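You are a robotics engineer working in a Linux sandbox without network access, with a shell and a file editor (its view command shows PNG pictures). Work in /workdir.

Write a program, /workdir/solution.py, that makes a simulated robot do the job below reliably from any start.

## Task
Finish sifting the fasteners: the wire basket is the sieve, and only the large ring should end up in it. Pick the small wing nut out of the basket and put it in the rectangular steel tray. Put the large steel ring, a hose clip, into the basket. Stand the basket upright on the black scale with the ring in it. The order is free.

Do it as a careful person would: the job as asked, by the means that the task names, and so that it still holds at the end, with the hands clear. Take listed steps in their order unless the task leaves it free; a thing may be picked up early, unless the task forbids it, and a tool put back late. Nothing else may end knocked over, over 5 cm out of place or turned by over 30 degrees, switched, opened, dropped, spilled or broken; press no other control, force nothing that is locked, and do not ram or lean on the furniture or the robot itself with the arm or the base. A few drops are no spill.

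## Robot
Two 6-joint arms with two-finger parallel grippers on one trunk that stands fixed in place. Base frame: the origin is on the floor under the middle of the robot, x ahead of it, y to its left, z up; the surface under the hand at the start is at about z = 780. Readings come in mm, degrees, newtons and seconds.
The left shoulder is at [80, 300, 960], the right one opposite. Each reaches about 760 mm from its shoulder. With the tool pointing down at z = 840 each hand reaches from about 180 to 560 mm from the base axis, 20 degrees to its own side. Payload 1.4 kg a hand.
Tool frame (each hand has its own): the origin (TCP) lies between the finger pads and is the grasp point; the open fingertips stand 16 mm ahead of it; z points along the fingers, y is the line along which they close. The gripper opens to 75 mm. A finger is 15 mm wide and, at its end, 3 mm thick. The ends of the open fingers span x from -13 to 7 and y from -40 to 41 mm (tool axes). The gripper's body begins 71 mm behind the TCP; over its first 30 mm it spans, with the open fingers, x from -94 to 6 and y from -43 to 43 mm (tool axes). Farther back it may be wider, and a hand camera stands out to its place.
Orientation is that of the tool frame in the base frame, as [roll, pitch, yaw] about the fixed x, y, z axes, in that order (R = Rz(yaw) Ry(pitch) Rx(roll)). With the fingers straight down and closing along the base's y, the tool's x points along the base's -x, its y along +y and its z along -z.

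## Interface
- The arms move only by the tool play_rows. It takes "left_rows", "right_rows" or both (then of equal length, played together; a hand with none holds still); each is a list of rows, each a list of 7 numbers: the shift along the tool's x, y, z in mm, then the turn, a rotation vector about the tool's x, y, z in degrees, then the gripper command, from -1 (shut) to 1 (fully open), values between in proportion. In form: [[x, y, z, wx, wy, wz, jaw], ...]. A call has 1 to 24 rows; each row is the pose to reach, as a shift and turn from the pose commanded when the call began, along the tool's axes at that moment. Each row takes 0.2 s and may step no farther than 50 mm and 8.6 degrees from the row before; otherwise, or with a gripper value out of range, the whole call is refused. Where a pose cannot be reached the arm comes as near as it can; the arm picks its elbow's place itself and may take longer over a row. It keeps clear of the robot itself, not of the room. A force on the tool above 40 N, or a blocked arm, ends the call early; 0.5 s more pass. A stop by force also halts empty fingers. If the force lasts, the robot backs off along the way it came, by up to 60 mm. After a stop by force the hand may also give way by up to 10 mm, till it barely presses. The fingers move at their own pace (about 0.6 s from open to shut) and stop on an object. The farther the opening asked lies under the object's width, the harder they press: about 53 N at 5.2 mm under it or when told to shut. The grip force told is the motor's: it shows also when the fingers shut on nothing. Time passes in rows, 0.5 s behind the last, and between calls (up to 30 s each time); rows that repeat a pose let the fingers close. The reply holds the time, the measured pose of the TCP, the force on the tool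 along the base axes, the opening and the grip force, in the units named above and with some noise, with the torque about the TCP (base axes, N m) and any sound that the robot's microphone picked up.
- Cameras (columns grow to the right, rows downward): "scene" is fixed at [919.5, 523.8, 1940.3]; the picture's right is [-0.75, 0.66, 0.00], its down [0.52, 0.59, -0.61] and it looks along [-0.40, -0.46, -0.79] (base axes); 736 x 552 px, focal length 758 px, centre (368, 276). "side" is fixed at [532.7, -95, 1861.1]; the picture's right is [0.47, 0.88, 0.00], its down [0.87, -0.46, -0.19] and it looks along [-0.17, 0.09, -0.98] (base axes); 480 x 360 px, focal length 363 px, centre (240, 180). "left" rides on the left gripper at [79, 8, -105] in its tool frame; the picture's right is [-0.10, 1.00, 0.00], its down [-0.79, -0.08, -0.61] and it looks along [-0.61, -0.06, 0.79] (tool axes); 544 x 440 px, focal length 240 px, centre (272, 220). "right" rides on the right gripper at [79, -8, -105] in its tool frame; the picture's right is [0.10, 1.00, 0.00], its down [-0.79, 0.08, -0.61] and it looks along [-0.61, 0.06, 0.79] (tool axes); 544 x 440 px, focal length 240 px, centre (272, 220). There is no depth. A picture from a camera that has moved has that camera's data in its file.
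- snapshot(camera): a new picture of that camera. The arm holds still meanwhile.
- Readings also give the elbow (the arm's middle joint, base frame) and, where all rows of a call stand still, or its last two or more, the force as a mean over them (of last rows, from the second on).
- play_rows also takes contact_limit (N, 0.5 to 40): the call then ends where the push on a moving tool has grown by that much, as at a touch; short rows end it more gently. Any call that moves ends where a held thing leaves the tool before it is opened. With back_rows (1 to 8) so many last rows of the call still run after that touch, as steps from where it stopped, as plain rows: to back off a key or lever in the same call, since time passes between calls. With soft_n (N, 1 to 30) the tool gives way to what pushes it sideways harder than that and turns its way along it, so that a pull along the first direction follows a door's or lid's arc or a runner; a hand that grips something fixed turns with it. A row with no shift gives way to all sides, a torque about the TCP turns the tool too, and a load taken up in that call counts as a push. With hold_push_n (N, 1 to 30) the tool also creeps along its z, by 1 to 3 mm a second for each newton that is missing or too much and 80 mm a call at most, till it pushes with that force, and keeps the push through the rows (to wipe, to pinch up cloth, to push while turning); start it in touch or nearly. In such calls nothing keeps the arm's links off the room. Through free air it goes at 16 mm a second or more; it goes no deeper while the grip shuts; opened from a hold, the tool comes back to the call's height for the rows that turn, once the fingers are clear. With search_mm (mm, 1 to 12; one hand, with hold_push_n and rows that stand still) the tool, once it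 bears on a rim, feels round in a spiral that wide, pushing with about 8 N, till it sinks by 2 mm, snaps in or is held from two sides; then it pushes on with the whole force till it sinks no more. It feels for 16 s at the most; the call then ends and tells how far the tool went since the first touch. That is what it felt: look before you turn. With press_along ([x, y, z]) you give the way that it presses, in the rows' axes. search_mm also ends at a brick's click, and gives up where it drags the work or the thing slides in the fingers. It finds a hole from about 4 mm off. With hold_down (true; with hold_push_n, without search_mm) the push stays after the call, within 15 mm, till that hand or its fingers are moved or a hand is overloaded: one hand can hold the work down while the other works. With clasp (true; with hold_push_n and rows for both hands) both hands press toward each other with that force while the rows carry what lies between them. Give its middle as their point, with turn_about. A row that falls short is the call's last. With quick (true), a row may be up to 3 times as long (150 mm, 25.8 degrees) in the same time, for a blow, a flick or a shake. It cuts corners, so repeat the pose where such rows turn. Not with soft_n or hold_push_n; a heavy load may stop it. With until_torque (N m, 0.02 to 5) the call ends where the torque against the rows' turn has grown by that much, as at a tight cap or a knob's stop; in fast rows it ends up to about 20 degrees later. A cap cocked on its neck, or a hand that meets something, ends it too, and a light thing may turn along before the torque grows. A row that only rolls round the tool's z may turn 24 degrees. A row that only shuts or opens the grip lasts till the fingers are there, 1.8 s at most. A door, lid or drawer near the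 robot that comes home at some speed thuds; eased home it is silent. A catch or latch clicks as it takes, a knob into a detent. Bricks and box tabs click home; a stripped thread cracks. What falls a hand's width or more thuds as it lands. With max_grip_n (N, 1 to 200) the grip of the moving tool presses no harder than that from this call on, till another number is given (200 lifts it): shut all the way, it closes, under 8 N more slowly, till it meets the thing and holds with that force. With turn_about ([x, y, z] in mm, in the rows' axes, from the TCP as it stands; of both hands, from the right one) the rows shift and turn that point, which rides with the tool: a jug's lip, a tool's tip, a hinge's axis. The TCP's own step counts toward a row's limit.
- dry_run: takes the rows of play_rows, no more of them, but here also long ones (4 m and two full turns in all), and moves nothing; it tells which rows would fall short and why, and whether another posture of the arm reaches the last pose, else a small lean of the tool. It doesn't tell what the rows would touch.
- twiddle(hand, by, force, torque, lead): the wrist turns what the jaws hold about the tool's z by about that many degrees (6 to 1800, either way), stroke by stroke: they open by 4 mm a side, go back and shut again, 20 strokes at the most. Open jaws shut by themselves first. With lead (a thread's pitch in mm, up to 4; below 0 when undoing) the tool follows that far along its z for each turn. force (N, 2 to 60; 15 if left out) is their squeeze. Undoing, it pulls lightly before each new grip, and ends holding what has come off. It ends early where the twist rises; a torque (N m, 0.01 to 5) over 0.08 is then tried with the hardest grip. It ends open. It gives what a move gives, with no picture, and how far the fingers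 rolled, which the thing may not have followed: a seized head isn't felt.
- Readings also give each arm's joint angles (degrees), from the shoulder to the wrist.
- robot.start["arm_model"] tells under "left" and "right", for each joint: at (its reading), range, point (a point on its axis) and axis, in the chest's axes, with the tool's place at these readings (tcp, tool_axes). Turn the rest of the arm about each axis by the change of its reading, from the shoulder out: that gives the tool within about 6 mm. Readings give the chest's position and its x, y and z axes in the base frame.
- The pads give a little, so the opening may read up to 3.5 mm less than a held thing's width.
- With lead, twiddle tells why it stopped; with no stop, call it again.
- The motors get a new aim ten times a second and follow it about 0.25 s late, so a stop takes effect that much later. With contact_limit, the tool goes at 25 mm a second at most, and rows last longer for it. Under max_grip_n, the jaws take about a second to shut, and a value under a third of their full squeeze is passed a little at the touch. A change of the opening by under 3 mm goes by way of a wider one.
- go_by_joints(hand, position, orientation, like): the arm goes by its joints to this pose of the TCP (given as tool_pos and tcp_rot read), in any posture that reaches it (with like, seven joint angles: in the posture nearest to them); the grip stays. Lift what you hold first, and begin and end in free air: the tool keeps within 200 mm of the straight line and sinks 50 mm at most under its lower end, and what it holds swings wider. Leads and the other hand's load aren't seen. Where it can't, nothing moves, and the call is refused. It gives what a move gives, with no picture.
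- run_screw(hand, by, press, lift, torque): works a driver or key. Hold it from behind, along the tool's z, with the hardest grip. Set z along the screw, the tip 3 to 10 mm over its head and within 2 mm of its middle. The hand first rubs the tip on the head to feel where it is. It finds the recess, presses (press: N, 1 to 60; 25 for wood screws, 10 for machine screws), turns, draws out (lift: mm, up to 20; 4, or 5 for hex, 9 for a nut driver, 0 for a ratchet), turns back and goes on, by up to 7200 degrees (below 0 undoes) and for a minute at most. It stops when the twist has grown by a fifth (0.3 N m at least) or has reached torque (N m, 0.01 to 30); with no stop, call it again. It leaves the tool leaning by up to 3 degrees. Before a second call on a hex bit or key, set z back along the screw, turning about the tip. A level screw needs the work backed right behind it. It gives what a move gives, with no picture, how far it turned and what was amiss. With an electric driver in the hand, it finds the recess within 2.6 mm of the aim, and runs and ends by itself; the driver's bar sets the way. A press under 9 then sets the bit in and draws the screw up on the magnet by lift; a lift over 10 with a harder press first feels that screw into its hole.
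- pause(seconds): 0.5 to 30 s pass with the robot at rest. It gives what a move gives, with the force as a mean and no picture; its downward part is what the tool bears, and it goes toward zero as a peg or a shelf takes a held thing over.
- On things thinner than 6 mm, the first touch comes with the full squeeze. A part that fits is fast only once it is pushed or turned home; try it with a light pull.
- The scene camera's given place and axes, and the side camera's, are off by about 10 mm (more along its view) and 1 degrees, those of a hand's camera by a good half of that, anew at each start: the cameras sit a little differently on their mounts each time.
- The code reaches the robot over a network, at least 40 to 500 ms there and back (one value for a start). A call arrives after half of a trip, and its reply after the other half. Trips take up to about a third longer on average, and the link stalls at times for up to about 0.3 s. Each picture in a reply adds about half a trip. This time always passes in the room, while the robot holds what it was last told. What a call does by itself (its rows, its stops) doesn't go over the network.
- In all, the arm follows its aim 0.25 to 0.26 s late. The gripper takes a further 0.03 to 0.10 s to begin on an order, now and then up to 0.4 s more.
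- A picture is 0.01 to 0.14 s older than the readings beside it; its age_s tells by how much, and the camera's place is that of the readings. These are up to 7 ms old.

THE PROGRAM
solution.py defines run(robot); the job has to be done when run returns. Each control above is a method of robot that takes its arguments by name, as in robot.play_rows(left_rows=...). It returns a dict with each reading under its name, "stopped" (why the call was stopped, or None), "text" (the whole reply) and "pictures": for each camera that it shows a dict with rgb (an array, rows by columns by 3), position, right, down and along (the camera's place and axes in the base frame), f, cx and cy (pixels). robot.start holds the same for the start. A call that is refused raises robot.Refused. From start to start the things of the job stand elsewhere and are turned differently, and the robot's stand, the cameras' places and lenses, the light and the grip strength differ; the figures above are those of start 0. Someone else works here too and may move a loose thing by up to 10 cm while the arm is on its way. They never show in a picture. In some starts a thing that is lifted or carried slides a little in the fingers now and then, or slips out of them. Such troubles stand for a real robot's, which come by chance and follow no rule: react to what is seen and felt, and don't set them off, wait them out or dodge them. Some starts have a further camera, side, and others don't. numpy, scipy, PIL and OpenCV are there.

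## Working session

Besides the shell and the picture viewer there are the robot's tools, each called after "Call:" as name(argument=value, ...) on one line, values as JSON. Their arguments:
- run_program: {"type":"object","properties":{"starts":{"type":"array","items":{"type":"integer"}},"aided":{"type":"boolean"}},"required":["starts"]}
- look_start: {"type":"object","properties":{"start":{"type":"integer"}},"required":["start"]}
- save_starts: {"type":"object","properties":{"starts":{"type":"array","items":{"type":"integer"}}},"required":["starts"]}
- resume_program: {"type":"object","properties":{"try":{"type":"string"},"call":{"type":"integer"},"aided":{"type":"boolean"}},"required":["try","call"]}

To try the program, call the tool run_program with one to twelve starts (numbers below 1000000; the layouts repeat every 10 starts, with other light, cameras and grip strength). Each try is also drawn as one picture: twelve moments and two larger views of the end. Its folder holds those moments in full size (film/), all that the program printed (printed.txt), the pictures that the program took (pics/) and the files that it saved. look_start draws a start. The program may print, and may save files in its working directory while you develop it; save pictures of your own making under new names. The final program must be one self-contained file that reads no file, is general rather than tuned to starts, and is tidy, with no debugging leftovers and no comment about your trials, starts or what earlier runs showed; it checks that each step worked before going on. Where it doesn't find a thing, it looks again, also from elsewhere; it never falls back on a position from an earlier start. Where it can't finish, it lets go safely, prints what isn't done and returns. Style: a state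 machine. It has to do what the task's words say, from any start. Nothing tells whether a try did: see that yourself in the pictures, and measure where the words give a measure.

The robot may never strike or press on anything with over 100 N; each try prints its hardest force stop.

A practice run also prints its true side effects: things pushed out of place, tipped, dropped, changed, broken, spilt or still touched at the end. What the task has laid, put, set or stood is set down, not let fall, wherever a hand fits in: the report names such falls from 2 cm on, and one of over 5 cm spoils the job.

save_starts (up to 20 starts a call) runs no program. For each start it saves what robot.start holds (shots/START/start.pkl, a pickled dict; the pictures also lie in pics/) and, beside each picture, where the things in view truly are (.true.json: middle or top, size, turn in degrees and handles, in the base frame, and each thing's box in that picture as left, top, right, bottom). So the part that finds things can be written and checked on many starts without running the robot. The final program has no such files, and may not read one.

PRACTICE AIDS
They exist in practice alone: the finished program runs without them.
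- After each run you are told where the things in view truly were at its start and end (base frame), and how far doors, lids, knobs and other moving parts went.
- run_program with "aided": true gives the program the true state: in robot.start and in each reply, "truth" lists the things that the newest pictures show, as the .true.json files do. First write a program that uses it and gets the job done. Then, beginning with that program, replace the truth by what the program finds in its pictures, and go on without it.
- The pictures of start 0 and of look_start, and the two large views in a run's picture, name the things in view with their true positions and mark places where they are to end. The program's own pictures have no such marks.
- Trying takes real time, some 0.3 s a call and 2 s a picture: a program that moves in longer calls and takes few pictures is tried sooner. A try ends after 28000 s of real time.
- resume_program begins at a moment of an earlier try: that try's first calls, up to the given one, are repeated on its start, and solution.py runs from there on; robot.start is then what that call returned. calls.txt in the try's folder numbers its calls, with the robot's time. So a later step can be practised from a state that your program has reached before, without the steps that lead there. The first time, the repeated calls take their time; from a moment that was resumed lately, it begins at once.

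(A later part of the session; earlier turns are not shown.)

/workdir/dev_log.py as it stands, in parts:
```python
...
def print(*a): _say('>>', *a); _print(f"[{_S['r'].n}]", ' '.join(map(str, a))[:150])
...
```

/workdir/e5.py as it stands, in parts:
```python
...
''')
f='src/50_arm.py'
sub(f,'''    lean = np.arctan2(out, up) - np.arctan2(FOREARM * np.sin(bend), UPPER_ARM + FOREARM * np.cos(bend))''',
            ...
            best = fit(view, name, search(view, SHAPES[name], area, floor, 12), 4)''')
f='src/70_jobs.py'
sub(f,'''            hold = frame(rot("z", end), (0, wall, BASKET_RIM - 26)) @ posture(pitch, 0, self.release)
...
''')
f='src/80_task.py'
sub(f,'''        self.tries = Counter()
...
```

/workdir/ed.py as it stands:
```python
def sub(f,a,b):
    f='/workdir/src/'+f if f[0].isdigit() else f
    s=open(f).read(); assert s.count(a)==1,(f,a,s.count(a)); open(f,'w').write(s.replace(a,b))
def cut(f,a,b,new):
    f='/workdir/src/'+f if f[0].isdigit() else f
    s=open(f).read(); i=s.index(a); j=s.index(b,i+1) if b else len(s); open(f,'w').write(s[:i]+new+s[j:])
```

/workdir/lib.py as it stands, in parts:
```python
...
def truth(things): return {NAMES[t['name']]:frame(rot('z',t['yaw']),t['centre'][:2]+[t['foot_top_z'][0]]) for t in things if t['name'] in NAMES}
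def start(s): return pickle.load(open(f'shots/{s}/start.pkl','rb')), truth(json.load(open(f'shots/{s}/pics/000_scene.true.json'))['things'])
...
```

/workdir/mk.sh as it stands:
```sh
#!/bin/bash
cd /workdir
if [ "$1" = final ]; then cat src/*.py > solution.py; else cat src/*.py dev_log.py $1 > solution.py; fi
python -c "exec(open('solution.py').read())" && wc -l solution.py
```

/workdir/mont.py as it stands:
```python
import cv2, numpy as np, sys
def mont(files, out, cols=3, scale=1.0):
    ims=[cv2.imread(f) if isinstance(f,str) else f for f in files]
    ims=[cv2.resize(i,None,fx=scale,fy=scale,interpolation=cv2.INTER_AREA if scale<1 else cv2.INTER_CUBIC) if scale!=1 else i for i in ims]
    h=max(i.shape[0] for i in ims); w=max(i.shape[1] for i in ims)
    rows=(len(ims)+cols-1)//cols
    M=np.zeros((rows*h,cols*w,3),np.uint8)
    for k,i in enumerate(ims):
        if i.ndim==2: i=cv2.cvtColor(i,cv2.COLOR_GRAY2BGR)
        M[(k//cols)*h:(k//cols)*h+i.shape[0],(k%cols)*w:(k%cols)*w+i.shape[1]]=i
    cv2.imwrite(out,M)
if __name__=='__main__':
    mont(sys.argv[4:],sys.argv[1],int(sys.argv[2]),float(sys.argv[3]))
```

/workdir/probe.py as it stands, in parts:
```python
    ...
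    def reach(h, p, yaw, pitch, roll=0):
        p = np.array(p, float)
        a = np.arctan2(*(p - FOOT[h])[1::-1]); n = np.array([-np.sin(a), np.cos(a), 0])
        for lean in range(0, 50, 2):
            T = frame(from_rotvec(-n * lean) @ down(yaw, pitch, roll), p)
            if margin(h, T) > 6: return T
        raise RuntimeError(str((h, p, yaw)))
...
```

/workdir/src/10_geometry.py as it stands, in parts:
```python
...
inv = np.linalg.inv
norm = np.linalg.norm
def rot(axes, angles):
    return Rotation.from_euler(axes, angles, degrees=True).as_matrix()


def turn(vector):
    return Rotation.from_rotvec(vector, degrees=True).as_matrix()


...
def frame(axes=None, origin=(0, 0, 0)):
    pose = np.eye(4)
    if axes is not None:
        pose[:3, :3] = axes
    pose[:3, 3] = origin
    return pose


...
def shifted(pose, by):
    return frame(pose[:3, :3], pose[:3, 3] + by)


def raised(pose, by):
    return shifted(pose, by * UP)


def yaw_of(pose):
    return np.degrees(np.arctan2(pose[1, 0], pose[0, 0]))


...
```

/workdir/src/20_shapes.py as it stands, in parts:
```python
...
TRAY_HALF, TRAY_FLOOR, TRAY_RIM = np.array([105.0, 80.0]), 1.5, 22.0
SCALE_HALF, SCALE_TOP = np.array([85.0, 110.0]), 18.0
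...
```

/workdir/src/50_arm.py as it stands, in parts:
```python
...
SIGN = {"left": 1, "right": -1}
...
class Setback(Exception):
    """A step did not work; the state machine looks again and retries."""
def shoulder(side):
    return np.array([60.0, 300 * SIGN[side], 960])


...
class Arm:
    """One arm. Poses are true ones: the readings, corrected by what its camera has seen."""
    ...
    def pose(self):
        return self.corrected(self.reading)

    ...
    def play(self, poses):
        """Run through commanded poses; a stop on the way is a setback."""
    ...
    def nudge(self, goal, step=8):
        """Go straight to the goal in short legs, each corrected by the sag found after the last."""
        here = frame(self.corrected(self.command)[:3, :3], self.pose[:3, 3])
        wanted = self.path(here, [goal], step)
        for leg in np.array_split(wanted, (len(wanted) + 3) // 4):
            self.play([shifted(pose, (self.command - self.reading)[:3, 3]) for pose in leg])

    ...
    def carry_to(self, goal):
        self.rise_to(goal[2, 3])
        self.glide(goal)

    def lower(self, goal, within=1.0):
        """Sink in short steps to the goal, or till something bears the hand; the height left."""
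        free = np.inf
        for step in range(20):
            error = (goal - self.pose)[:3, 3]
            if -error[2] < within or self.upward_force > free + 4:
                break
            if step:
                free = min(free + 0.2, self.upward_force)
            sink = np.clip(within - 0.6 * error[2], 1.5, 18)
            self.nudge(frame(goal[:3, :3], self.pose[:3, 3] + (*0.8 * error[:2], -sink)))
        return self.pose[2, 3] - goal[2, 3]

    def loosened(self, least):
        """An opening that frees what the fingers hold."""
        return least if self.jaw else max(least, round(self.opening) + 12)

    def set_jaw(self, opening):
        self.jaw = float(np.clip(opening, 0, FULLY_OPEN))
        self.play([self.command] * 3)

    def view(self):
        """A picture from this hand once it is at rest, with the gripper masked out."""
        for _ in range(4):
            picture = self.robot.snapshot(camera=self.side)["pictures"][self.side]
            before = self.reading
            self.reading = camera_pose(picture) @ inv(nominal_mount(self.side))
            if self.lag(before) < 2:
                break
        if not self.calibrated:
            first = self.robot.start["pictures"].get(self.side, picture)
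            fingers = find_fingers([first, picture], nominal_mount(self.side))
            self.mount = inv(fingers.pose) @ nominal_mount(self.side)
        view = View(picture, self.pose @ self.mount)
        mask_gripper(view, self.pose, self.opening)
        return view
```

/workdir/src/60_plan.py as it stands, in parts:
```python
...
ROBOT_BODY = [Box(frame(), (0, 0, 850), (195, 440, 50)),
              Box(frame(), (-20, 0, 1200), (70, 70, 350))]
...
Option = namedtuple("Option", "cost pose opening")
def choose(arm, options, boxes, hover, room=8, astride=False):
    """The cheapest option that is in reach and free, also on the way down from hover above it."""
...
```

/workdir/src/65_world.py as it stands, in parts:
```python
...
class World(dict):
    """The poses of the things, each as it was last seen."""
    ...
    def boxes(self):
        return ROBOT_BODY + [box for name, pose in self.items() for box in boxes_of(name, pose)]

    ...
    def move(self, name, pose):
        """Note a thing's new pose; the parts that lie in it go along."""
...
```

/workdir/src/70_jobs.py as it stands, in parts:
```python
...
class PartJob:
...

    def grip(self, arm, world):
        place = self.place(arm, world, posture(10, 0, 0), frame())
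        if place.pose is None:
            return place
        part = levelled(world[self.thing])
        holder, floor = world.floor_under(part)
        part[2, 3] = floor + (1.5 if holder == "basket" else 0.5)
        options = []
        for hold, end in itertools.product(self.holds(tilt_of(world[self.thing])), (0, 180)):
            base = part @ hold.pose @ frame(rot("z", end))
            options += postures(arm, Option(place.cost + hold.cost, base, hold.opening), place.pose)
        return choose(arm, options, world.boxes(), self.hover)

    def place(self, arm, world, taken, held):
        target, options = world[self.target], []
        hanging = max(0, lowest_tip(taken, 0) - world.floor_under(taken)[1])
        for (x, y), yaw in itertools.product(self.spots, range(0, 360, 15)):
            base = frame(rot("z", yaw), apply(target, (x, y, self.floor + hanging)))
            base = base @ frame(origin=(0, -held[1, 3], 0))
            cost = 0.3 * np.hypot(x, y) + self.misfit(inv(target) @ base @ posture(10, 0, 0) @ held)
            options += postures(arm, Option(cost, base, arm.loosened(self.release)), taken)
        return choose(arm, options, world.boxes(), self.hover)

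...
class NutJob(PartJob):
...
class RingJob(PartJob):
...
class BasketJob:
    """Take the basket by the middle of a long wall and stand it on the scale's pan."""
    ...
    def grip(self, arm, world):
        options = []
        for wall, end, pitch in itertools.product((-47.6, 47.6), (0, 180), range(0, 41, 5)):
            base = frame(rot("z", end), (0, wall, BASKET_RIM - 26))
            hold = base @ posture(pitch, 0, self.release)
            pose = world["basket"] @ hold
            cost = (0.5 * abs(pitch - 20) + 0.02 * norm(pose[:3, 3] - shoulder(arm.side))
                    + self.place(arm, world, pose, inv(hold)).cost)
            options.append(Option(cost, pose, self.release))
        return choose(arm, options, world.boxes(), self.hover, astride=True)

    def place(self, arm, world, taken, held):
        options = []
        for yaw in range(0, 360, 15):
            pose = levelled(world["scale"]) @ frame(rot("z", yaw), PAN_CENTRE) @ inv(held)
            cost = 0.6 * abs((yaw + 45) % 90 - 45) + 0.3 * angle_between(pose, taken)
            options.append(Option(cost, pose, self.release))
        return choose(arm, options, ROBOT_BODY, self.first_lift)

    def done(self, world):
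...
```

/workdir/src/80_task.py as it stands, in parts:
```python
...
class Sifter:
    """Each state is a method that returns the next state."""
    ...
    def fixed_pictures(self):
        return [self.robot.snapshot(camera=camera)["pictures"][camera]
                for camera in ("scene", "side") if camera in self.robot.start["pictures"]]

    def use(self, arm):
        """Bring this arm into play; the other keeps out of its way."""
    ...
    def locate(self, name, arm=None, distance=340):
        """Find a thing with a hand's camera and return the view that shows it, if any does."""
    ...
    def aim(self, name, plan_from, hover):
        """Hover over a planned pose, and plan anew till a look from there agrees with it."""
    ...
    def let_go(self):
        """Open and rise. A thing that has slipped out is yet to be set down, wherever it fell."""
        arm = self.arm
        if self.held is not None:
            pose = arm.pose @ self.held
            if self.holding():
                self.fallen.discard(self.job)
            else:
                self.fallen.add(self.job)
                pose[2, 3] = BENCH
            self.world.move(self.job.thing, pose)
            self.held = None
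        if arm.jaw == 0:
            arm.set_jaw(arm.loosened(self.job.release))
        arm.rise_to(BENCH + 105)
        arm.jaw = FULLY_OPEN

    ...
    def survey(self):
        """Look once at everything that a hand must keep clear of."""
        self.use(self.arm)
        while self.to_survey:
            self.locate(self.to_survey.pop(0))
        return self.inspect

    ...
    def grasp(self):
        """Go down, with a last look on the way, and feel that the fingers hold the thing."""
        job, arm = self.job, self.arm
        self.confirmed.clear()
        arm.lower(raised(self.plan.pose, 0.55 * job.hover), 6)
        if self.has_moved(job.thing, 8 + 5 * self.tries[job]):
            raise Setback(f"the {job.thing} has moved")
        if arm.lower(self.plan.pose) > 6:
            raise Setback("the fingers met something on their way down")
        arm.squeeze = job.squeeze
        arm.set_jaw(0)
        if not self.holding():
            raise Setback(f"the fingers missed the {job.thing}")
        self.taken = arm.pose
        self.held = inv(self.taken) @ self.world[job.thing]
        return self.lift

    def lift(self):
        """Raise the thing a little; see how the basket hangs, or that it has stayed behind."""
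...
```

```bash
cd /workdir && cat > t30.py <<'E'
from lib import *
rng=np.random.default_rng(int(sys.argv[1])); n=Counter(); bad=Counter()
class R: pass
H={'basket':(88,50),'tray':TRAY_HALF,'scale':SCALE_HALF,'ring':(24,24)}
def overlap(W,a):
    r=lambda k:(tuple(map(float,W[k][:2,3])),tuple(2.*float(h)+6 for h in H[k]),float(yaw_of(W[k])))
    return any(cv2.rotatedRectangleIntersection(r(a),r(b))[0] for b in H if b!=a) or cv2.boxPoints(r(a))[:,0].min()<edge
t0=time.time()
while time.time()-t0<420:
    s=int(rng.integers(10)); r=R(); r.start,T=start(s); W=World(T); edge=T['basket'][0,3]-195
    name=str(rng.choice(['basket','tray','scale','ring','nut'])); d=rot('z',rng.uniform(0,360))@(rng.uniform(50,100),0,0)
    if name=='nut': d=np.array([rng.uniform(-32,32),rng.uniform(-45,45),0]); W['nut']=shifted(W['nut'],d)@frame(rot('z',rng.uniform(-25,25)))
    else:
        W.move(name,shifted(W[name],d)@frame(rot('z',rng.uniform(-20,20))))
        if overlap(W,name): continue
    arms=[Arm(r,k) for k in SIGN]
    for a in arms: a.wrist_error[3:]=rng.uniform(-5,5,3)
    for job in (NutJob(),RingJob(),BasketJob()):
        if name not in (job.thing,job.target,'basket'): continue
        order=sorted(arms,key=lambda a:max(norm(W[k][:3,3]-shoulder(a.side)) for k in (job.thing,job.target)))
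        ok=any(job.grip(a,W).cost<np.inf for a in order); n[name,job.thing]+=1
        if not ok: bad[name,job.thing]+=1; print(s,name,d[:2].round(),'job',job.thing,W[job.thing][:2,3].round(),W[job.target][:2,3].round())
print({k:f'{bad[k]}/{n[k]}' for k in n})
E
(OMP_NUM_THREADS=1 python t30.py 0 & OMP_NUM_THREADS=1 python t30.py 1; wait) 2>&1 | sort | tail -40
```

```text
3 basket [89. 13.] job basket [589.  63.] [520. 270.]
3 nut [-30.  18.] job nut [470.  68.] [ 464. -224.]
8 basket [ 55. -66.] job basket [ 555. -116.] [520. 170.]
8 basket [ 63. -58.] job basket [ 563. -108.] [520. 170.]
8 basket [ 77. -14.] job basket [577. -64.] [520. 170.]
8 basket [ 86. -39.] job basket [586. -89.] [520. 170.]
8 basket [75. 16.] job basket [575. -34.] [520. 170.]
9 basket [ 43. -26.] job basket [543. -76.] [520. 170.]
9 basket [ 50. -14.] job basket [550. -64.] [520. 170.]
9 basket [ 83. -18.] job basket [583. -68.] [520. 170.]
9 basket [67.  6.] job basket [567. -44.] [520. 170.]
9 basket [78. 24.] job basket [578. -26.] [520. 170.]
9 basket [82. 27.] job basket [582. -23.] [520. 170.]
9 nut [-30.  18.] job nut [470. -32.] [ 454. -299.]
9 nut [-32.  -6.] job nut [468. -56.] [ 454. -299.]
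9 nut [-32. -35.] job nut [468. -85.] [ 454. -299.]
{('ring', 'ring'): '0/48', ('nut', 'nut'): '1/180', ('scale', 'basket'): '0/106', ('basket', 'nut'): '0/62', ('basket', 'ring'): '0/62', ('basket', 'basket'): '5/62', ('tray', 'nut'): '0/105'}
{('scale', 'basket'): '0/97', ('ring', 'ring'): '0/51', ('basket', 'nut'): '0/64', ('basket', 'ring'): '0/64', ('basket', 'basket'): '7/64', ('tray', 'nut'): '0/103', ('nut', 'nut'): '3/185'}
```

```bash
cd /workdir && python - <<'E'
from ed import *
f='src/70_jobs.py'
sub(f,'''            pose = world["basket"] @ hold
            cost = (0.5 * abs(pitch - 20) + 0.02 * norm(pose[:3, 3] - shoulder(arm.side))
                    + self.place(arm, world, pose, inv(hold)).cost)
            options.append(Option(cost, pose, self.release))
        return choose(arm, options, world.boxes(), self.hover, astride=True)
''','''            pose = world["basket"] @ hold
            cost = (0.5 * abs(pitch - 20) + 0.02 * norm(pose[:3, 3] - shoulder(arm.side))
                    + self.place(arm, world, pose, inv(hold)).cost)
            for lean in (0, 5, 10, 15):
                axes = turn(-np.sign(wall) * lean * world["basket"][:3, 0]) @ pose[:3, :3]
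                options.append(Option(cost + 6 * lean, frame(axes, pose[:3, 3]),
                                      self.release + lean))
        return choose(arm, options, world.boxes(), self.hover, astride=True)

    def settled(self, held):
        """The pads turn the wall square to themselves."""
        normal = held[:3, 1] * np.sign(held[1, 1])
        return frame(turn(np.degrees(np.cross(normal, (0, 1, 0))))) @ held
''')
sub(f,'''    def grip(self, arm, world):
        options = []
        for wall''','''    def grip(self, arm, world):
        """The fingers go down square to the wall, or lean across it where that gains reach."""
        options = []
        for wall''')
sub(f,'''    def place(self, arm, world, taken, held):
        target, options''','''    def settled(self, held):
        return held

    def place(self, arm, world, taken, held):
        target, options''')
sub('src/80_task.py','self.held = inv(self.taken) @ self.world[job.thing]','self.held = job.settled(inv(self.taken) @ self.world[job.thing])')
E
sed -i "s/rng.choice(\['basket','tray','scale','ring','nut'\])/rng.choice(['basket','basket','scale'])/; s/if name not in (job.thing,job.target,'basket')/if job.thing!='basket'/; s/<420/<100/" t30.py
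(OMP_NUM_THREADS=1 python t30.py 0 & OMP_NUM_THREADS=1 python t30.py 1; wait) 2>&1 | sort | tail -20
cat > probe9.py <<'E'


_run = Sifter.run
def _pre(m):
    rng = np.random.default_rng()
    m.survey(); job = m.job = m.jobs[2]; m.locate('basket')
    arm = m.arms['right' if m.world['basket'][1, 3] < 20 else 'left']
    for dist in range(100, 40, -8):
        goal = shifted(m.world['basket'], rot('z', rng.uniform(-30, 5)) @ (dist, 0, 0))
        job.place = lambda arm, world, taken, held: choose(arm, [Option(0, goal @ inv(held), 30)], ROBOT_BODY, 42)
        if job.grip(arm, m.world).cost < 40: break
    m.use(arm); m.aim('basket', lambda: job.grip(arm, m.world), 60); m.grasp(); m.lift()
    arm.carry_to(raised(goal @ inv(m.held), 24)); arm.lower(raised(goal @ inv(m.held), -4)); m.let_go()
    del job.place; m.job = m.jobs[0]; m.fixed_pictures(); print('basket now at', m.robot.truth['wire basket']['centre'])
    _run(m)
Sifter.run = _pre
E
./mk.sh probe9.py
```

```text
8 basket [ 92. -38.] job basket [592. -88.] [520. 170.]
8 basket [ 95. -27.] job basket [595. -77.] [520. 170.]
8 basket [97. 17.] job basket [597. -33.] [520. 170.]
{('basket', 'basket'): '0/521', ('scale', 'basket'): '0/468'}
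{('basket', 'basket'): '3/532', ('scale', 'basket'): '0/457'}
1494 solution.py
```

Call:
run_program(starts=[8,9,13,19], aided=true)

```text
start 8: the program ran to its end; ended at 563 s after 351 calls; force stops 0; side effects: hose clip on the floor; basket was dropped, not set down; hose clip was dropped, not set down; picture: runs/026_start8/film.png
truly, at the start (base frame, mm): wing nut middle [500.0, -50.0, 798.0], turned -90.0 degrees; drain tray middle [442.0, -304.0, 791.0], turned -1.0 degrees; hose clip middle [391.0, -117.0, 786.0], turned 132.0 degrees; wire basket middle [500.0, -50.0, 811.0], turned -90.0 degrees; parts scale pan top [538.0, 170.0, 798.0], turned -90.0 degrees; parts scale tare button middle [434.0, 115.0, 799.0], slid to -0.0 (shut 0.0, open 2.0); parts scale middle [520.0, 170.0, 789.0], turned -90.0 degrees
truly, at the end (base frame, mm): wing nut middle [440.0, -305.0, 794.0], turned -104.0 degrees; drain tray middle [442.0, -304.0, 791.0], turned -1.0 degrees; wire basket middle [98.0, -423.0, 31.0], turned -71.0 degrees; parts scale pan top [538.0, 170.0, 798.0], turned -90.0 degrees; parts scale tare button middle [434.0, 115.0, 799.0], slid to -0.0 (shut 0.0, open 2.0); parts scale middle [520.0, 170.0, 789.0], turned -90.0 degrees
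truly, parts that move: parts scale tare button slides from 0 (shut) to 2 (open) mm: -0 at the start, -0 to -0 on the way, -0 at the end; top spares chest drawer slides from 0 (shut) to 315 (open) mm: 0 at the start, 0 to 0 on the way, 0 at the end
[57] basket now at [599.0, -70.0, 811.0]
[199] the ring is nowhere to be seen
[231] the basket is nowhere to be seen
[288] the ring is nowhere to be seen
[319] the basket is nowhere to be seen
[350] the basket is nowhere to be seen
[351] done: the wing nut in the tray
[351] NOT done: the ring in the basket
[351] NOT done: the basket upright on the scale
calls 351 views 108 t 563 cpu 153

start 9: the program ran to its end; ended at 303 s after 239 calls; force stops 0; side effects: none; picture: runs/026_start9/film.png
truly, at the start (base frame, mm): wing nut middle [500.0, -50.0, 798.0], turned -90.0 degrees; drain tray middle [454.0, -299.0, 791.0], turned 89.0 degrees; hose clip middle [381.0, -92.0, 786.0], turned -75.0 degrees; wire basket middle [500.0, -50.0, 811.0], turned -90.0 degrees; parts scale pan top [538.0, 170.0, 798.0], turned -90.0 degrees; parts scale tare button middle [434.0, 115.0, 799.0], slid to -0.0 (shut 0.0, open 2.0); parts scale middle [520.0, 170.0, 789.0], turned -90.0 degrees
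truly, at the end (base frame, mm): wing nut middle [452.0, -303.0, 794.0], turned -102.0 degrees; drain tray middle [454.0, -299.0, 791.0], turned 89.0 degrees; hose clip middle [538.0, 166.0, 812.0], turned -170.0 degrees; wire basket middle [539.0, 170.0, 829.0], turned -89.0 degrees; parts scale pan top [538.0, 170.0, 798.0], turned -90.0 degrees; parts scale tare button middle [434.0, 115.0, 799.0], slid to -0.0 (shut 0.0, open 2.0); parts scale middle [520.0, 170.0, 789.0], turned -90.0 degrees
truly, parts that move: parts scale tare button slides from 0 (shut) to 2 (open) mm: -0 at the start, -0 to -0 on the way, -0 at the end; vice jaw slides from 0 (shut) to 80 (open) mm: 0 at the start, 0 to 0 on the way, 0 at the end; vice screw bar turns from 0 (shut) to 200 (open) degrees: 0 at the start, 0 to 0 on the way, 0 at the end
[59] basket now at [600.0, -76.0, 811.0]
[132] lift: the right arm stopped: stopped in row 3 (right hand): the held thing left the tool; the commanded pose is now the measured one
[239] done: the wing nut in the tray
[239] done: the ring in the basket
[239] done: the basket upright on the scale
calls 239 views 45 t 302 cpu 43

start 13: the program ran to its end; ended at 262 s after 193 calls; force stops 0; side effects: none; picture: runs/026_start13/film.png
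truly, at the start (base frame, mm): wing nut middle [500.0, 50.0, 798.0], turned -90.0 degrees; drain tray middle [464.0, -224.0, 791.0], turned -167.0 degrees; hose clip middle [375.0, -16.0, 786.0], turned -85.0 degrees; wire basket middle [500.0, 50.0, 811.0], turned -90.0 degrees; parts scale pan top [538.0, 270.0, 798.0], turned -90.0 degrees; parts scale tare button middle [434.0, 215.0, 799.0], slid to -0.0 (shut 0.0, open 2.0); parts scale middle [520.0, 270.0, 789.0], turned -90.0 degrees
truly, at the end (base frame, mm): wing nut middle [467.0, -229.0, 794.0], turned -121.0 degrees; drain tray middle [464.0, -224.0, 791.0], turned -167.0 degrees; hose clip middle [537.0, 269.0, 812.0], turned -91.0 degrees; wire basket middle [538.0, 270.0, 829.0], turned -88.0 degrees; parts scale pan top [538.0, 270.0, 798.0], turned -90.0 degrees; parts scale tare button middle [434.0, 215.0, 799.0], slid to -0.0 (shut 0.0, open 2.0); vice jaw middle [319.0, -690.0, 850.0], slid to 0.0 (shut 0.0, open 80.0); vice screw bar middle [245.0, -690.0, 826.0], turned to 0.0 degrees (shut 0.0, open 200.0); parts scale middle [520.0, 270.0, 789.0], turned -90.0 degrees
truly, parts that move: parts scale tare button slides from 0 (shut) to 2 (open) mm: -0 at the start, -0 to -0 on the way, -0 at the end; vice jaw slides from 0 (shut) to 80 (open) mm: 0 at the start, 0 to 0 on the way, 0 at the end; vice screw bar turns from 0 (shut) to 200 (open) degrees: 0 at the start, 0 to 0 on the way, 0 at the end
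[58] basket now at [593.0, 29.0, 811.0]
[193] done: the wing nut in the tray
[193] done: the ring in the basket
[193] done: the basket upright on the scale
calls 193 views 40 t 262 cpu 39

start 19: the program ran to its end; ended at 346 s after 195 calls; force stops 0; side effects: none; picture: runs/026_start19/film.png
truly, at the start (base frame, mm): wing nut middle [500.0, -50.0, 798.0], turned -90.0 degrees; drain tray middle [454.0, -299.0, 791.0], turned 89.0 degrees; hose clip middle [381.0, -92.0, 786.0], turned -75.0 degrees; wire basket middle [500.0, -50.0, 811.0], turned -90.0 degrees; parts scale pan top [538.0, 170.0, 798.0], turned -90.0 degrees; parts scale tare button middle [434.0, 115.0, 799.0], slid to -0.0 (shut 0.0, open 2.0); parts scale middle [520.0, 170.0, 789.0], turned -90.0 degrees
truly, at the end (base frame, mm): wing nut middle [455.0, -299.0, 794.0], turned -120.0 degrees; drain tray middle [454.0, -299.0, 791.0], turned 89.0 degrees; hose clip middle [543.0, 162.0, 812.0], turned -106.0 degrees; wire basket middle [541.0, 169.0, 829.0], turned -90.0 degrees; parts scale pan top [538.0, 170.0, 798.0], turned -90.0 degrees; parts scale tare button middle [434.0, 115.0, 799.0], slid to -0.0 (shut 0.0, open 2.0); parts scale middle [520.0, 170.0, 789.0], turned -90.0 degrees; vice screw bar middle [245.0, -790.0, 826.0], turned to 0.0 degrees (shut 0.0, open 200.0)
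truly, parts that move: parts scale tare button slides from 0 (shut) to 2 (open) mm: -0 at the start, -0 to -0 on the way, -0 at the end; vice screw bar turns from 0 (shut) to 200 (open) degrees: 0 at the start, 0 to 0 on the way, 0 at the end; vice jaw slides from 0 (shut) to 80 (open) mm: 0 at the start, 0 to 0 on the way, 0 at the end
[52] basket now at [582.0, -90.0, 811.0]
[195] done: the wing nut in the tray
[195] done: the ring in the basket
[195] done: the basket upright on the scale
calls 195 views 43 t 346 cpu 67
```

```bash
cd /workdir && awk '/== approach:ring/{p=1} p' runs/026_start8/log.txt | head -52 | cut -c1-200
```

```text
[103 128s] == approach:ring
[105 132s] view#21 right [ 382.8 -143.9  879.6] open 32.7 drift  1.7
[105 132s]    see ring 0.90 [ 389.8 -121.9  780. ] yaw 45 tilt 0.0 err [-1.2 -4.9] tyaw 132.0
[105 132s] == grasp:ring cost 17
[107 134s] lower left 4.8 xy [0.5 0.7] ang 0.3 lean 35 yaw 0 84.2/1.7 66.4/2.3
[108 134s] view#22 right [ 384.1 -142.8  846.2] open 32.9 drift  1.2
[108 134s]    see ring 0.84 [ 390.1 -122.1  780. ] yaw 45 tilt 0.0 err [-0.9 -5.1] tyaw 132.0
[112 139s] lower left 0.8 xy [-0.5 -0.8] ang 0.2 lean 35 yaw 0 47.3/2.2 29.9/3.6 21.1/2.3 18.4/2.5
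[113 142s] jaw 0 -> 3.6
[113 142s] == lift:ring
[115 144s] glide err [-1.4 -1.8 -1.2] 19.8/-3.1 38.9/-2.9
[115 144s] == carry:ring
[116 146s] glide err [1.6 1.2 1.8] 92.6/-2.7
[120 150s] glide err [1.2 0.1 1. ] 100.6/-0.5 89.6/0.4 93.0/-1.1 91.8/-0.7
[121 150s] view#23 right [596.6 -94.4 871.6] open 3.6 drift  1.3
[121 150s]    see basket 0.77 [603.6 -72.4 781.4] yaw 88 tilt 0.4 err [ 4.6 -2.4] tyaw -91.0
[121 150s] == set_down:ring cost 2
[123 153s] lower left -0.3 xy [-0.5  0.6] ang 0.5 lean 35 yaw 0 78.9/0.7 63.5/2.2
[124 153s] view#24 right [596.7 -91.9 842.9] open 3.6 drift  1.4
[124 153s]    see basket 0.75 [602.7 -70.3 781.4] yaw 88 tilt 0.4 err [ 3.7 -0.3] tyaw -91.0
[139 166s] lower left 0.8 xy [ 1.7 -0. ] ang 5.1 lean 35 yaw 0 45.6/1.2 30.9/2.5 27.5/2.4 27.3/5.0 27.1/4.4 26.2/4.1 25.9/5.1 25.0/5.5 25.1/5.2 24.9/6.0 24.8/5.9 24.8/6.4 24.8/5.6 25.0/6.4 24.3/6.5
[140 166s] view#25 right [599.1 -92.6 804.2] open 3.6 drift  1.0
[140 166s]    see basket 0.56 [602.3 -71.4 781.2] yaw 88 tilt 0.6 err [ 3.3 -1.4] tyaw -91.0
[141 173s] jaw 26 -> 4.8
[142 173s]    truth ring [586.0, -78.0, 796.0] 130.0 8
[142 173s]    truth basket [577.0, -79.0, 812.0] -92.0 1
[143 174s]    truth ring [597.0, -73.0, 872.0] 130.0 8
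[143 174s]    truth basket [589.0, -74.0, 888.0] -92.0 4
[143 176s] glide err [-8.7 -3.9 -1.2] 27.1/-4.0 103.8/-3.6
[143 176s] == inspect:ring
[144 176s]    truth ring [561.0, -90.0, 898.0] 138.0 30
[144 176s]    truth basket [557.0, -97.0, 915.0] -86.0 24
[145 179s] view#26 right [ 557.7 -115.1  905.3] open 4.8 drift  1.1
[145 179s]    see basket 0.29 [ 746.  -137.7  788.5] yaw 169 tilt 7.1 err [189.  -40.7] tyaw -86.0
[145 179s]    see ring 0.32 [639.1  25.9 801. ] yaw -26 tilt 102.2 err [ 79.1 115.9] tyaw 138.0
[146 179s]    truth ring [468.0, -44.0, 903.0] 125.0 26
[146 179s]    truth basket [466.0, -44.0, 921.0] -92.0 24
[147 185s] view#27 right [462.8 -66.9 917.1] open 4.8 drift  1.3
[147 185s]    see basket 0.23 [521.6 -23.3 801.9] yaw 88 tilt 5.3 err [55.6 21.7] tyaw -92.0
[147 185s]    see ring 0.39 [564.9  19.7 800.6] yaw 7 tilt 89.0 err [96.9 63.7] tyaw 125.0
[148 185s]    truth ring [545.0, -145.0, 909.0] 127.0 20
[148 185s]    truth basket [541.0, -146.0, 927.0] -92.0 18
[149 190s] view#28 right [ 538.7 -167.   922.4] open 4.8 drift  1.9
[149 190s]    see basket 0.16 [ 605.4 -144.   798.1] yaw 90 tilt 1.9 err [64.4  2. ] tyaw -92.0
[149 190s]    see ring 0.32 [ 651.2 -174.9  800.6] yaw -16 tilt 91.1 err [106.2 -29.9] tyaw 127.0
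[150 190s]    truth ring [525.0, 7.0, 899.0] 140.0 26
[150 190s]    truth basket [520.0, 0.0, 915.0] -84.0 19
[151 195s] view#29 right [522.3 -18.  905.5] open 4.8 drift  1.9
[151 195s]    see basket 0.14 [617.2  18.7 777.4] yaw 83 tilt 7.5 err [97.2 18.7] tyaw -84.0
[151 195s]    see ring 0.31 [686.1 -26.  800.8] yaw -7 tilt 85.9 err [161.1 -33. ] tyaw 140.0
[153 195s] guesses ring [array([ 348., -384.]), array([211., 483.]), array([441.,  41.])]
[154 195s]    truth ring [368.0, -351.0, 908.0] 119.0 41
```

View /workdir/runs/026_start8/film.png

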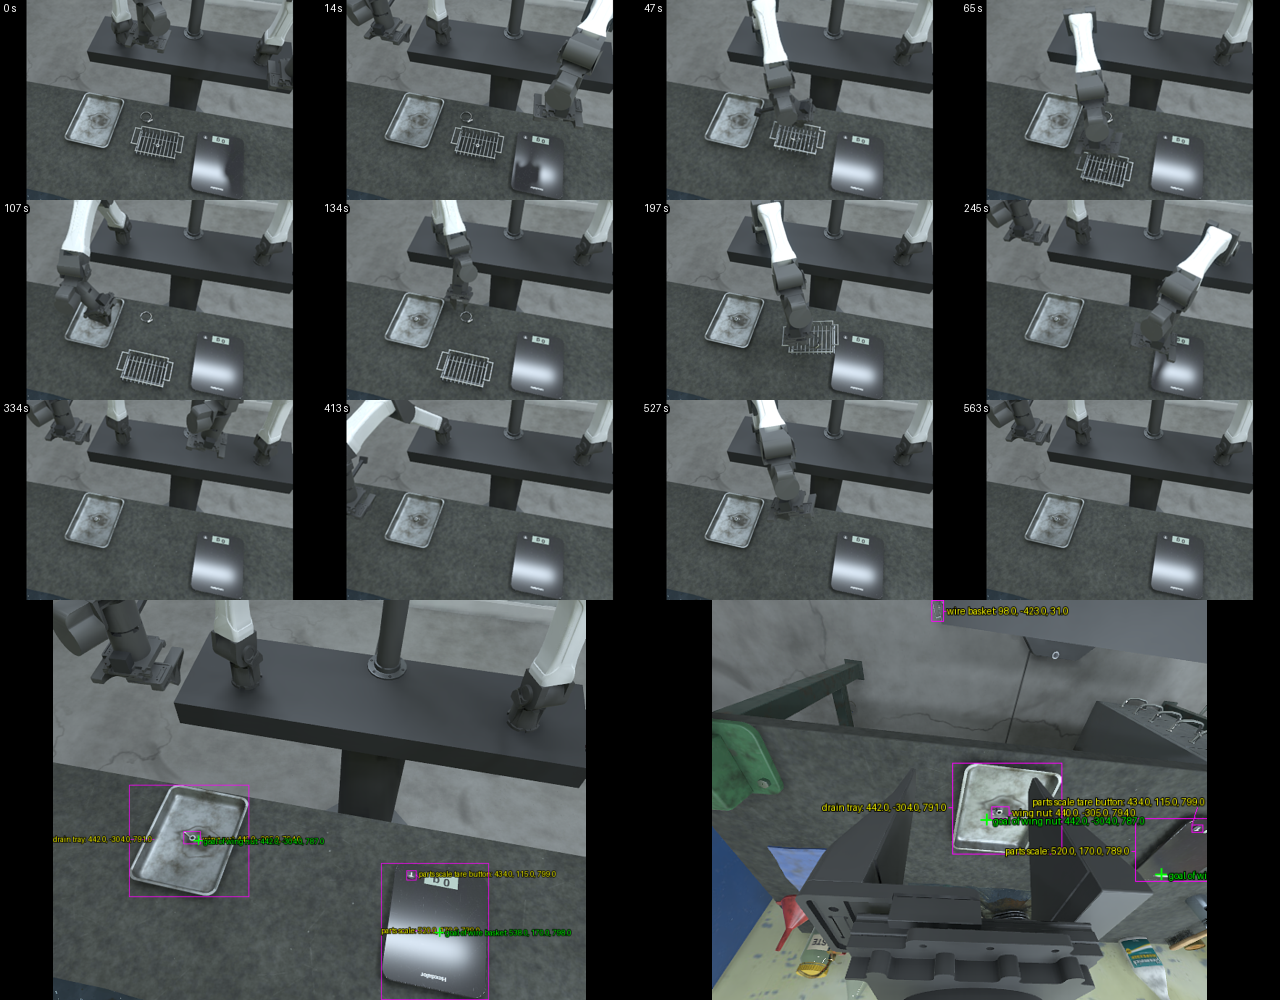

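```bash
cd /workdir && for d in runs/021_* runs/023_* runs/026_*; do awk -v d=${d#runs/} '/== set_down:ring/{p=1} p&&/lower left/{l=$0} p&&/jaw/{sub(/.*lower left/,"",l); sub(/xy \[.*\] /,"",l); print d, $4,$5,$6, l; p=0}' $d/log.txt | cut -c1-190; done; grep -h "jaw [1-9]" runs/02[1236]_*/log.txt | awk '{d=$4-$6; if(d>1.5||d<-1.5)print}' | head
```

```text
021_start0 26 -> 26.0  1.0 ang 0.7 lean 10 yaw 0 49.4/1.7 34.3/1.1 28.7/1.9 28.7/2.5 28.4/3.1 28.3/3.7 28.2/4.4 27.9/5.2 27.8/5.5 27.7/5.5 27.6/7.6
021_start11 26 -> 26.2  2.7 ang 0.8 lean 15 yaw 0 47.3/0.3 32.7/1.4 28.1/2.4 28.0/3.5 28.0/5.7
021_start21 26 -> 26.2  1.8 ang 0.7 lean 15 yaw 0 46.2/0.7 32.6/1.1 27.9/2.4 27.6/3.3 27.7/4.4 27.2/6.0
021_start23 26 -> 25.7  1.8 ang 0.7 lean 15 yaw 0 55.0/1.0 36.0/0.6 28.0/2.1 26.6/3.0 26.4/3.1 26.1/5.4
021_start24 26 -> 26.4  -0.1 ang 0.7 lean 10 yaw 0 57.6/1.2 38.1/2.5 31.0/1.3 28.4/2.5
021_start25 26 -> 25.8  3.4 ang 0.6 lean 10 yaw 0 45.9/1.8 30.6/1.1 27.3/2.4 27.1/5.5
021_start26 26 -> 25.4  3.3 ang 0.7 lean 15 yaw 15 51.8/0.5 38.9/-0.3 33.9/0.7 28.4/1.9 28.0/4.8
021_start27 26 -> 25.6  1.8 ang 0.9 lean 10 yaw 0 57.0/0.8 41.6/1.7 31.0/2.3 26.7/1.9 26.6/3.2 26.6/4.1 26.5/5.3 26.3/6.7
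021_start28 26 -> 25.5  3.9 ang 0.9 lean 15 yaw 0 46.7/0.9 31.4/1.2 27.8/1.4 27.3/4.0 26.8/5.9
021_start29 26 -> 25.6  4.0 ang 0.9 lean 20 yaw 0 46.8/2.3 31.6/1.5 27.8/2.1 27.8/4.9 27.7/5.8 27.4/8.0
023_start31 26 -> 25.5  3.8 ang 0.7 lean 10 yaw 0 58.7/2.5 42.6/1.8 38.9/3.4 38.4/5.7 38.2/8.2
023_start33 26 -> 26.4  2.8 ang 0.7 lean 10 yaw 0 63.6/0.6 47.5/1.1 44.8/1.6 44.6/3.2 44.1/4.1 43.4/5.7
023_start34 26 -> 26.2  5.3 ang 0.8 lean 10 yaw 0 65.1/1.1 50.1/0.3 46.2/2.5 46.0/4.7
023_start35 26 -> 25.8  3.2 ang 0.9 lean 10 yaw 0 62.4/2.2 47.8/1.1 43.5/3.9 43.2/3.6 43.0/6.4
023_start36 26 -> 25.7  2.1 ang 0.5 lean 10 yaw 0 63.8/1.4 48.7/1.8 43.4/1.3 43.3/2.8 43.1/3.9 43.1/4.0 43.0/5.1 43.0/5.6 42.9/6.6
023_start38 26 -> 25.8  0.7 ang 1.2 lean 20 yaw -15 71.8/0.8 53.6/1.8 47.0/1.2 45.9/4.3 44.2/5.0 43.9/3.8
026_start13 26 -> 25.8  0.9 ang 2.9 lean 40 yaw 0 56.1/0.5 42.0/2.6 30.3/2.2 27.1/2.9 26.6/2.5 26.6/2.9 26.2/4.0 25.8/4.5 25.6/5.0
026_start19 26 -> 4.9  0.9 ang 4.0 lean 30 yaw 0 48.6/2.0 33.7/1.2 27.5/2.4 27.1/1.8 27.1/3.7 27.2/4.4 26.9/5.2 26.7/4.4 26.3/5.1 25.9/5.2 25.7/5.8 25.7/4.8 25.6/4.9 25.4/5.3
026_start8 26 -> 4.8  0.8 ang 5.1 lean 35 yaw 0 45.6/1.2 30.9/2.5 27.5/2.4 27.3/5.0 27.1/4.4 26.2/4.1 25.9/5.1 25.0/5.5 25.1/5.2 24.9/6.0 24.8/5.9 24.8/6.4 24.8/5.6 25.0/6.4 24.3/6.5
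026_start9 26 -> 26.0  4.8 ang 3.8 lean 35 yaw 0 48.9/1.5 35.8/1.5 33.7/2.6 33.7/3.4 33.3/4.0 33.1/5.2 33.1/6.4
[144 257s] jaw 26 -> 4.9
[141 173s] jaw 26 -> 4.8
```

```bash
cd /workdir && grep -A9 "jaw 26 -> 4.9" runs/026_start19/log.txt | cut -c1-120; grep -h -A9 "== grasp:basket" runs/026_start9/log.txt | tail -10 | cut -c1-160; grep -A6 "== lift:basket" runs/026_start9/log.txt | tail -6 | cut -c1-160; python - <<'E'
from ed import *
f='src/50_arm.py'
sub(f,'''        free = np.inf
        for step in range(20):
            error = (goal - self.pose)[:3, 3]
            if -error[2] < within or self.upward_force > free + 4:
                break
''','''        free, stalled = np.inf, -np.inf
        for step in range(20):
            error = (goal - self.pose)[:3, 3]
            if -error[2] < within or self.upward_force > free + 4 or stalled > 8:
                break
''')
sub(f,'''            self.nudge(frame(goal[:3, :3], self.pose[:3, 3] + (*0.8 * error[:2], -sink)))
''','''            before = self.pose[:3, 3]
            self.nudge(frame(goal[:3, :3], before + (*0.8 * error[:2], -sink)))
            stalled = stalled + sink if self.pose[2, 3] > before[2] - 1.2 else 0
''')
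sub(f,'''    def view(self):''','''    def release(self, least):
        """Open the fingers; where they jam, as between two wires, try again a little higher."""
        opening = self.loosened(least)
        for _ in range(5):
            self.set_jaw(opening)
            if self.opening > self.jaw - 6:
                return
            self.set_jaw(0)
            height = self.pose[2, 3] + 2
            for _ in range(12):
                if self.pose[2, 3] < height:
                    self.play([raised(self.command, 3)])
        raise Setback(f"the {self.side} hand will not open")

    def view(self):''')
sub('src/80_task.py','arm.set_jaw(arm.loosened(self.job.release))','arm.release(self.job.release)')
E
./mk.sh probe9.py
```

```text
[144 257s] jaw 26 -> 4.9
[145 257s]    truth ring [576.0, -95.0, 794.0] -98.0 7
[145 257s]    truth basket [576.0, -91.0, 811.0] -92.0 0
[148 263s] glide err [ 7.3  4.3 22.1] 37.5/-2.0 120.9/-0.8 87.5/-1.6 127.1/1.1
[148 263s] == inspect:ring
[151 265s] view#32 right [ 542.2 -103.1  905.5] open 74.6 drift  2.1 0.1
[151 265s]    see basket 0.78 [582.3 -97.2 781.8] yaw 86 tilt 0.6 err [ 6.3 -6.2] tyaw -92.0
[151 265s]    see ring 0.52 [ 586.5 -101.5  789.8] yaw 25 tilt 0.0 err [10.5 -6.5] tyaw -98.0
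[151 265s]    see basket 0.78 [582.3 -97.2 781.8] yaw 86 tilt 0.6 err [ 6.3 -6.2] tyaw -92.0
[151 265s] == next_job:ring
[198 244s] == grasp:basket cost 113
[200 247s] lower left -1.7 xy [1.4 0.1] ang 0.3 lean 42 yaw -107 81.5/0.6 72.5/0.6
[201 247s] view#37 left [555.3 -70.3 852.1] open 45.0 drift  1.9
[201 247s]    see basket 0.64 [601.6 -81.9 783.9] yaw 86 tilt 0.9 err [ 1.6 -5.9] tyaw -91.0
[205 252s] lower left -1.6 xy [-0.3  0.4] ang 0.7 lean 42 yaw -107 61.7/1.9 49.1/1.2 48.0/2.1 39.6/0.8
[206 252s]    truth ring [601.0, -81.0, 803.0] -173.0 15
[206 252s]    truth basket [597.0, -77.0, 819.0] -92.0 14
[206 253s] jaw 0 -> 3.4
[206 253s] == lift:basket
[209 258s] glide err [ 1.8 -1.1  7.9] 36.6/0.1 50.2/-4.2 86.5/-3.2
[209 258s] glide err [ 1.8 -1.1  7.9] 36.6/0.1 50.2/-4.2 86.5/-3.2
[211 258s] view#38 left [552.3 -70.3 866.2] open 3.4 drift  2.3 0.1
[211 258s]    see basket 0.52 [609.8 -83.1 839.2] yaw 85 tilt 11.7 err [10.8 -5.1] tyaw -92.0
[211 258s] == carry:basket
[215 265s] glide err [-0.1 -1.2  1. ] 79.2/-5.4 82.9/-6.0 85.7/-4.1 80.8/-3.2
[217 265s] view#39 left [500.4 184.6 859.9] open 3.4 drift  2.5 0.2
1510 solution.py
```

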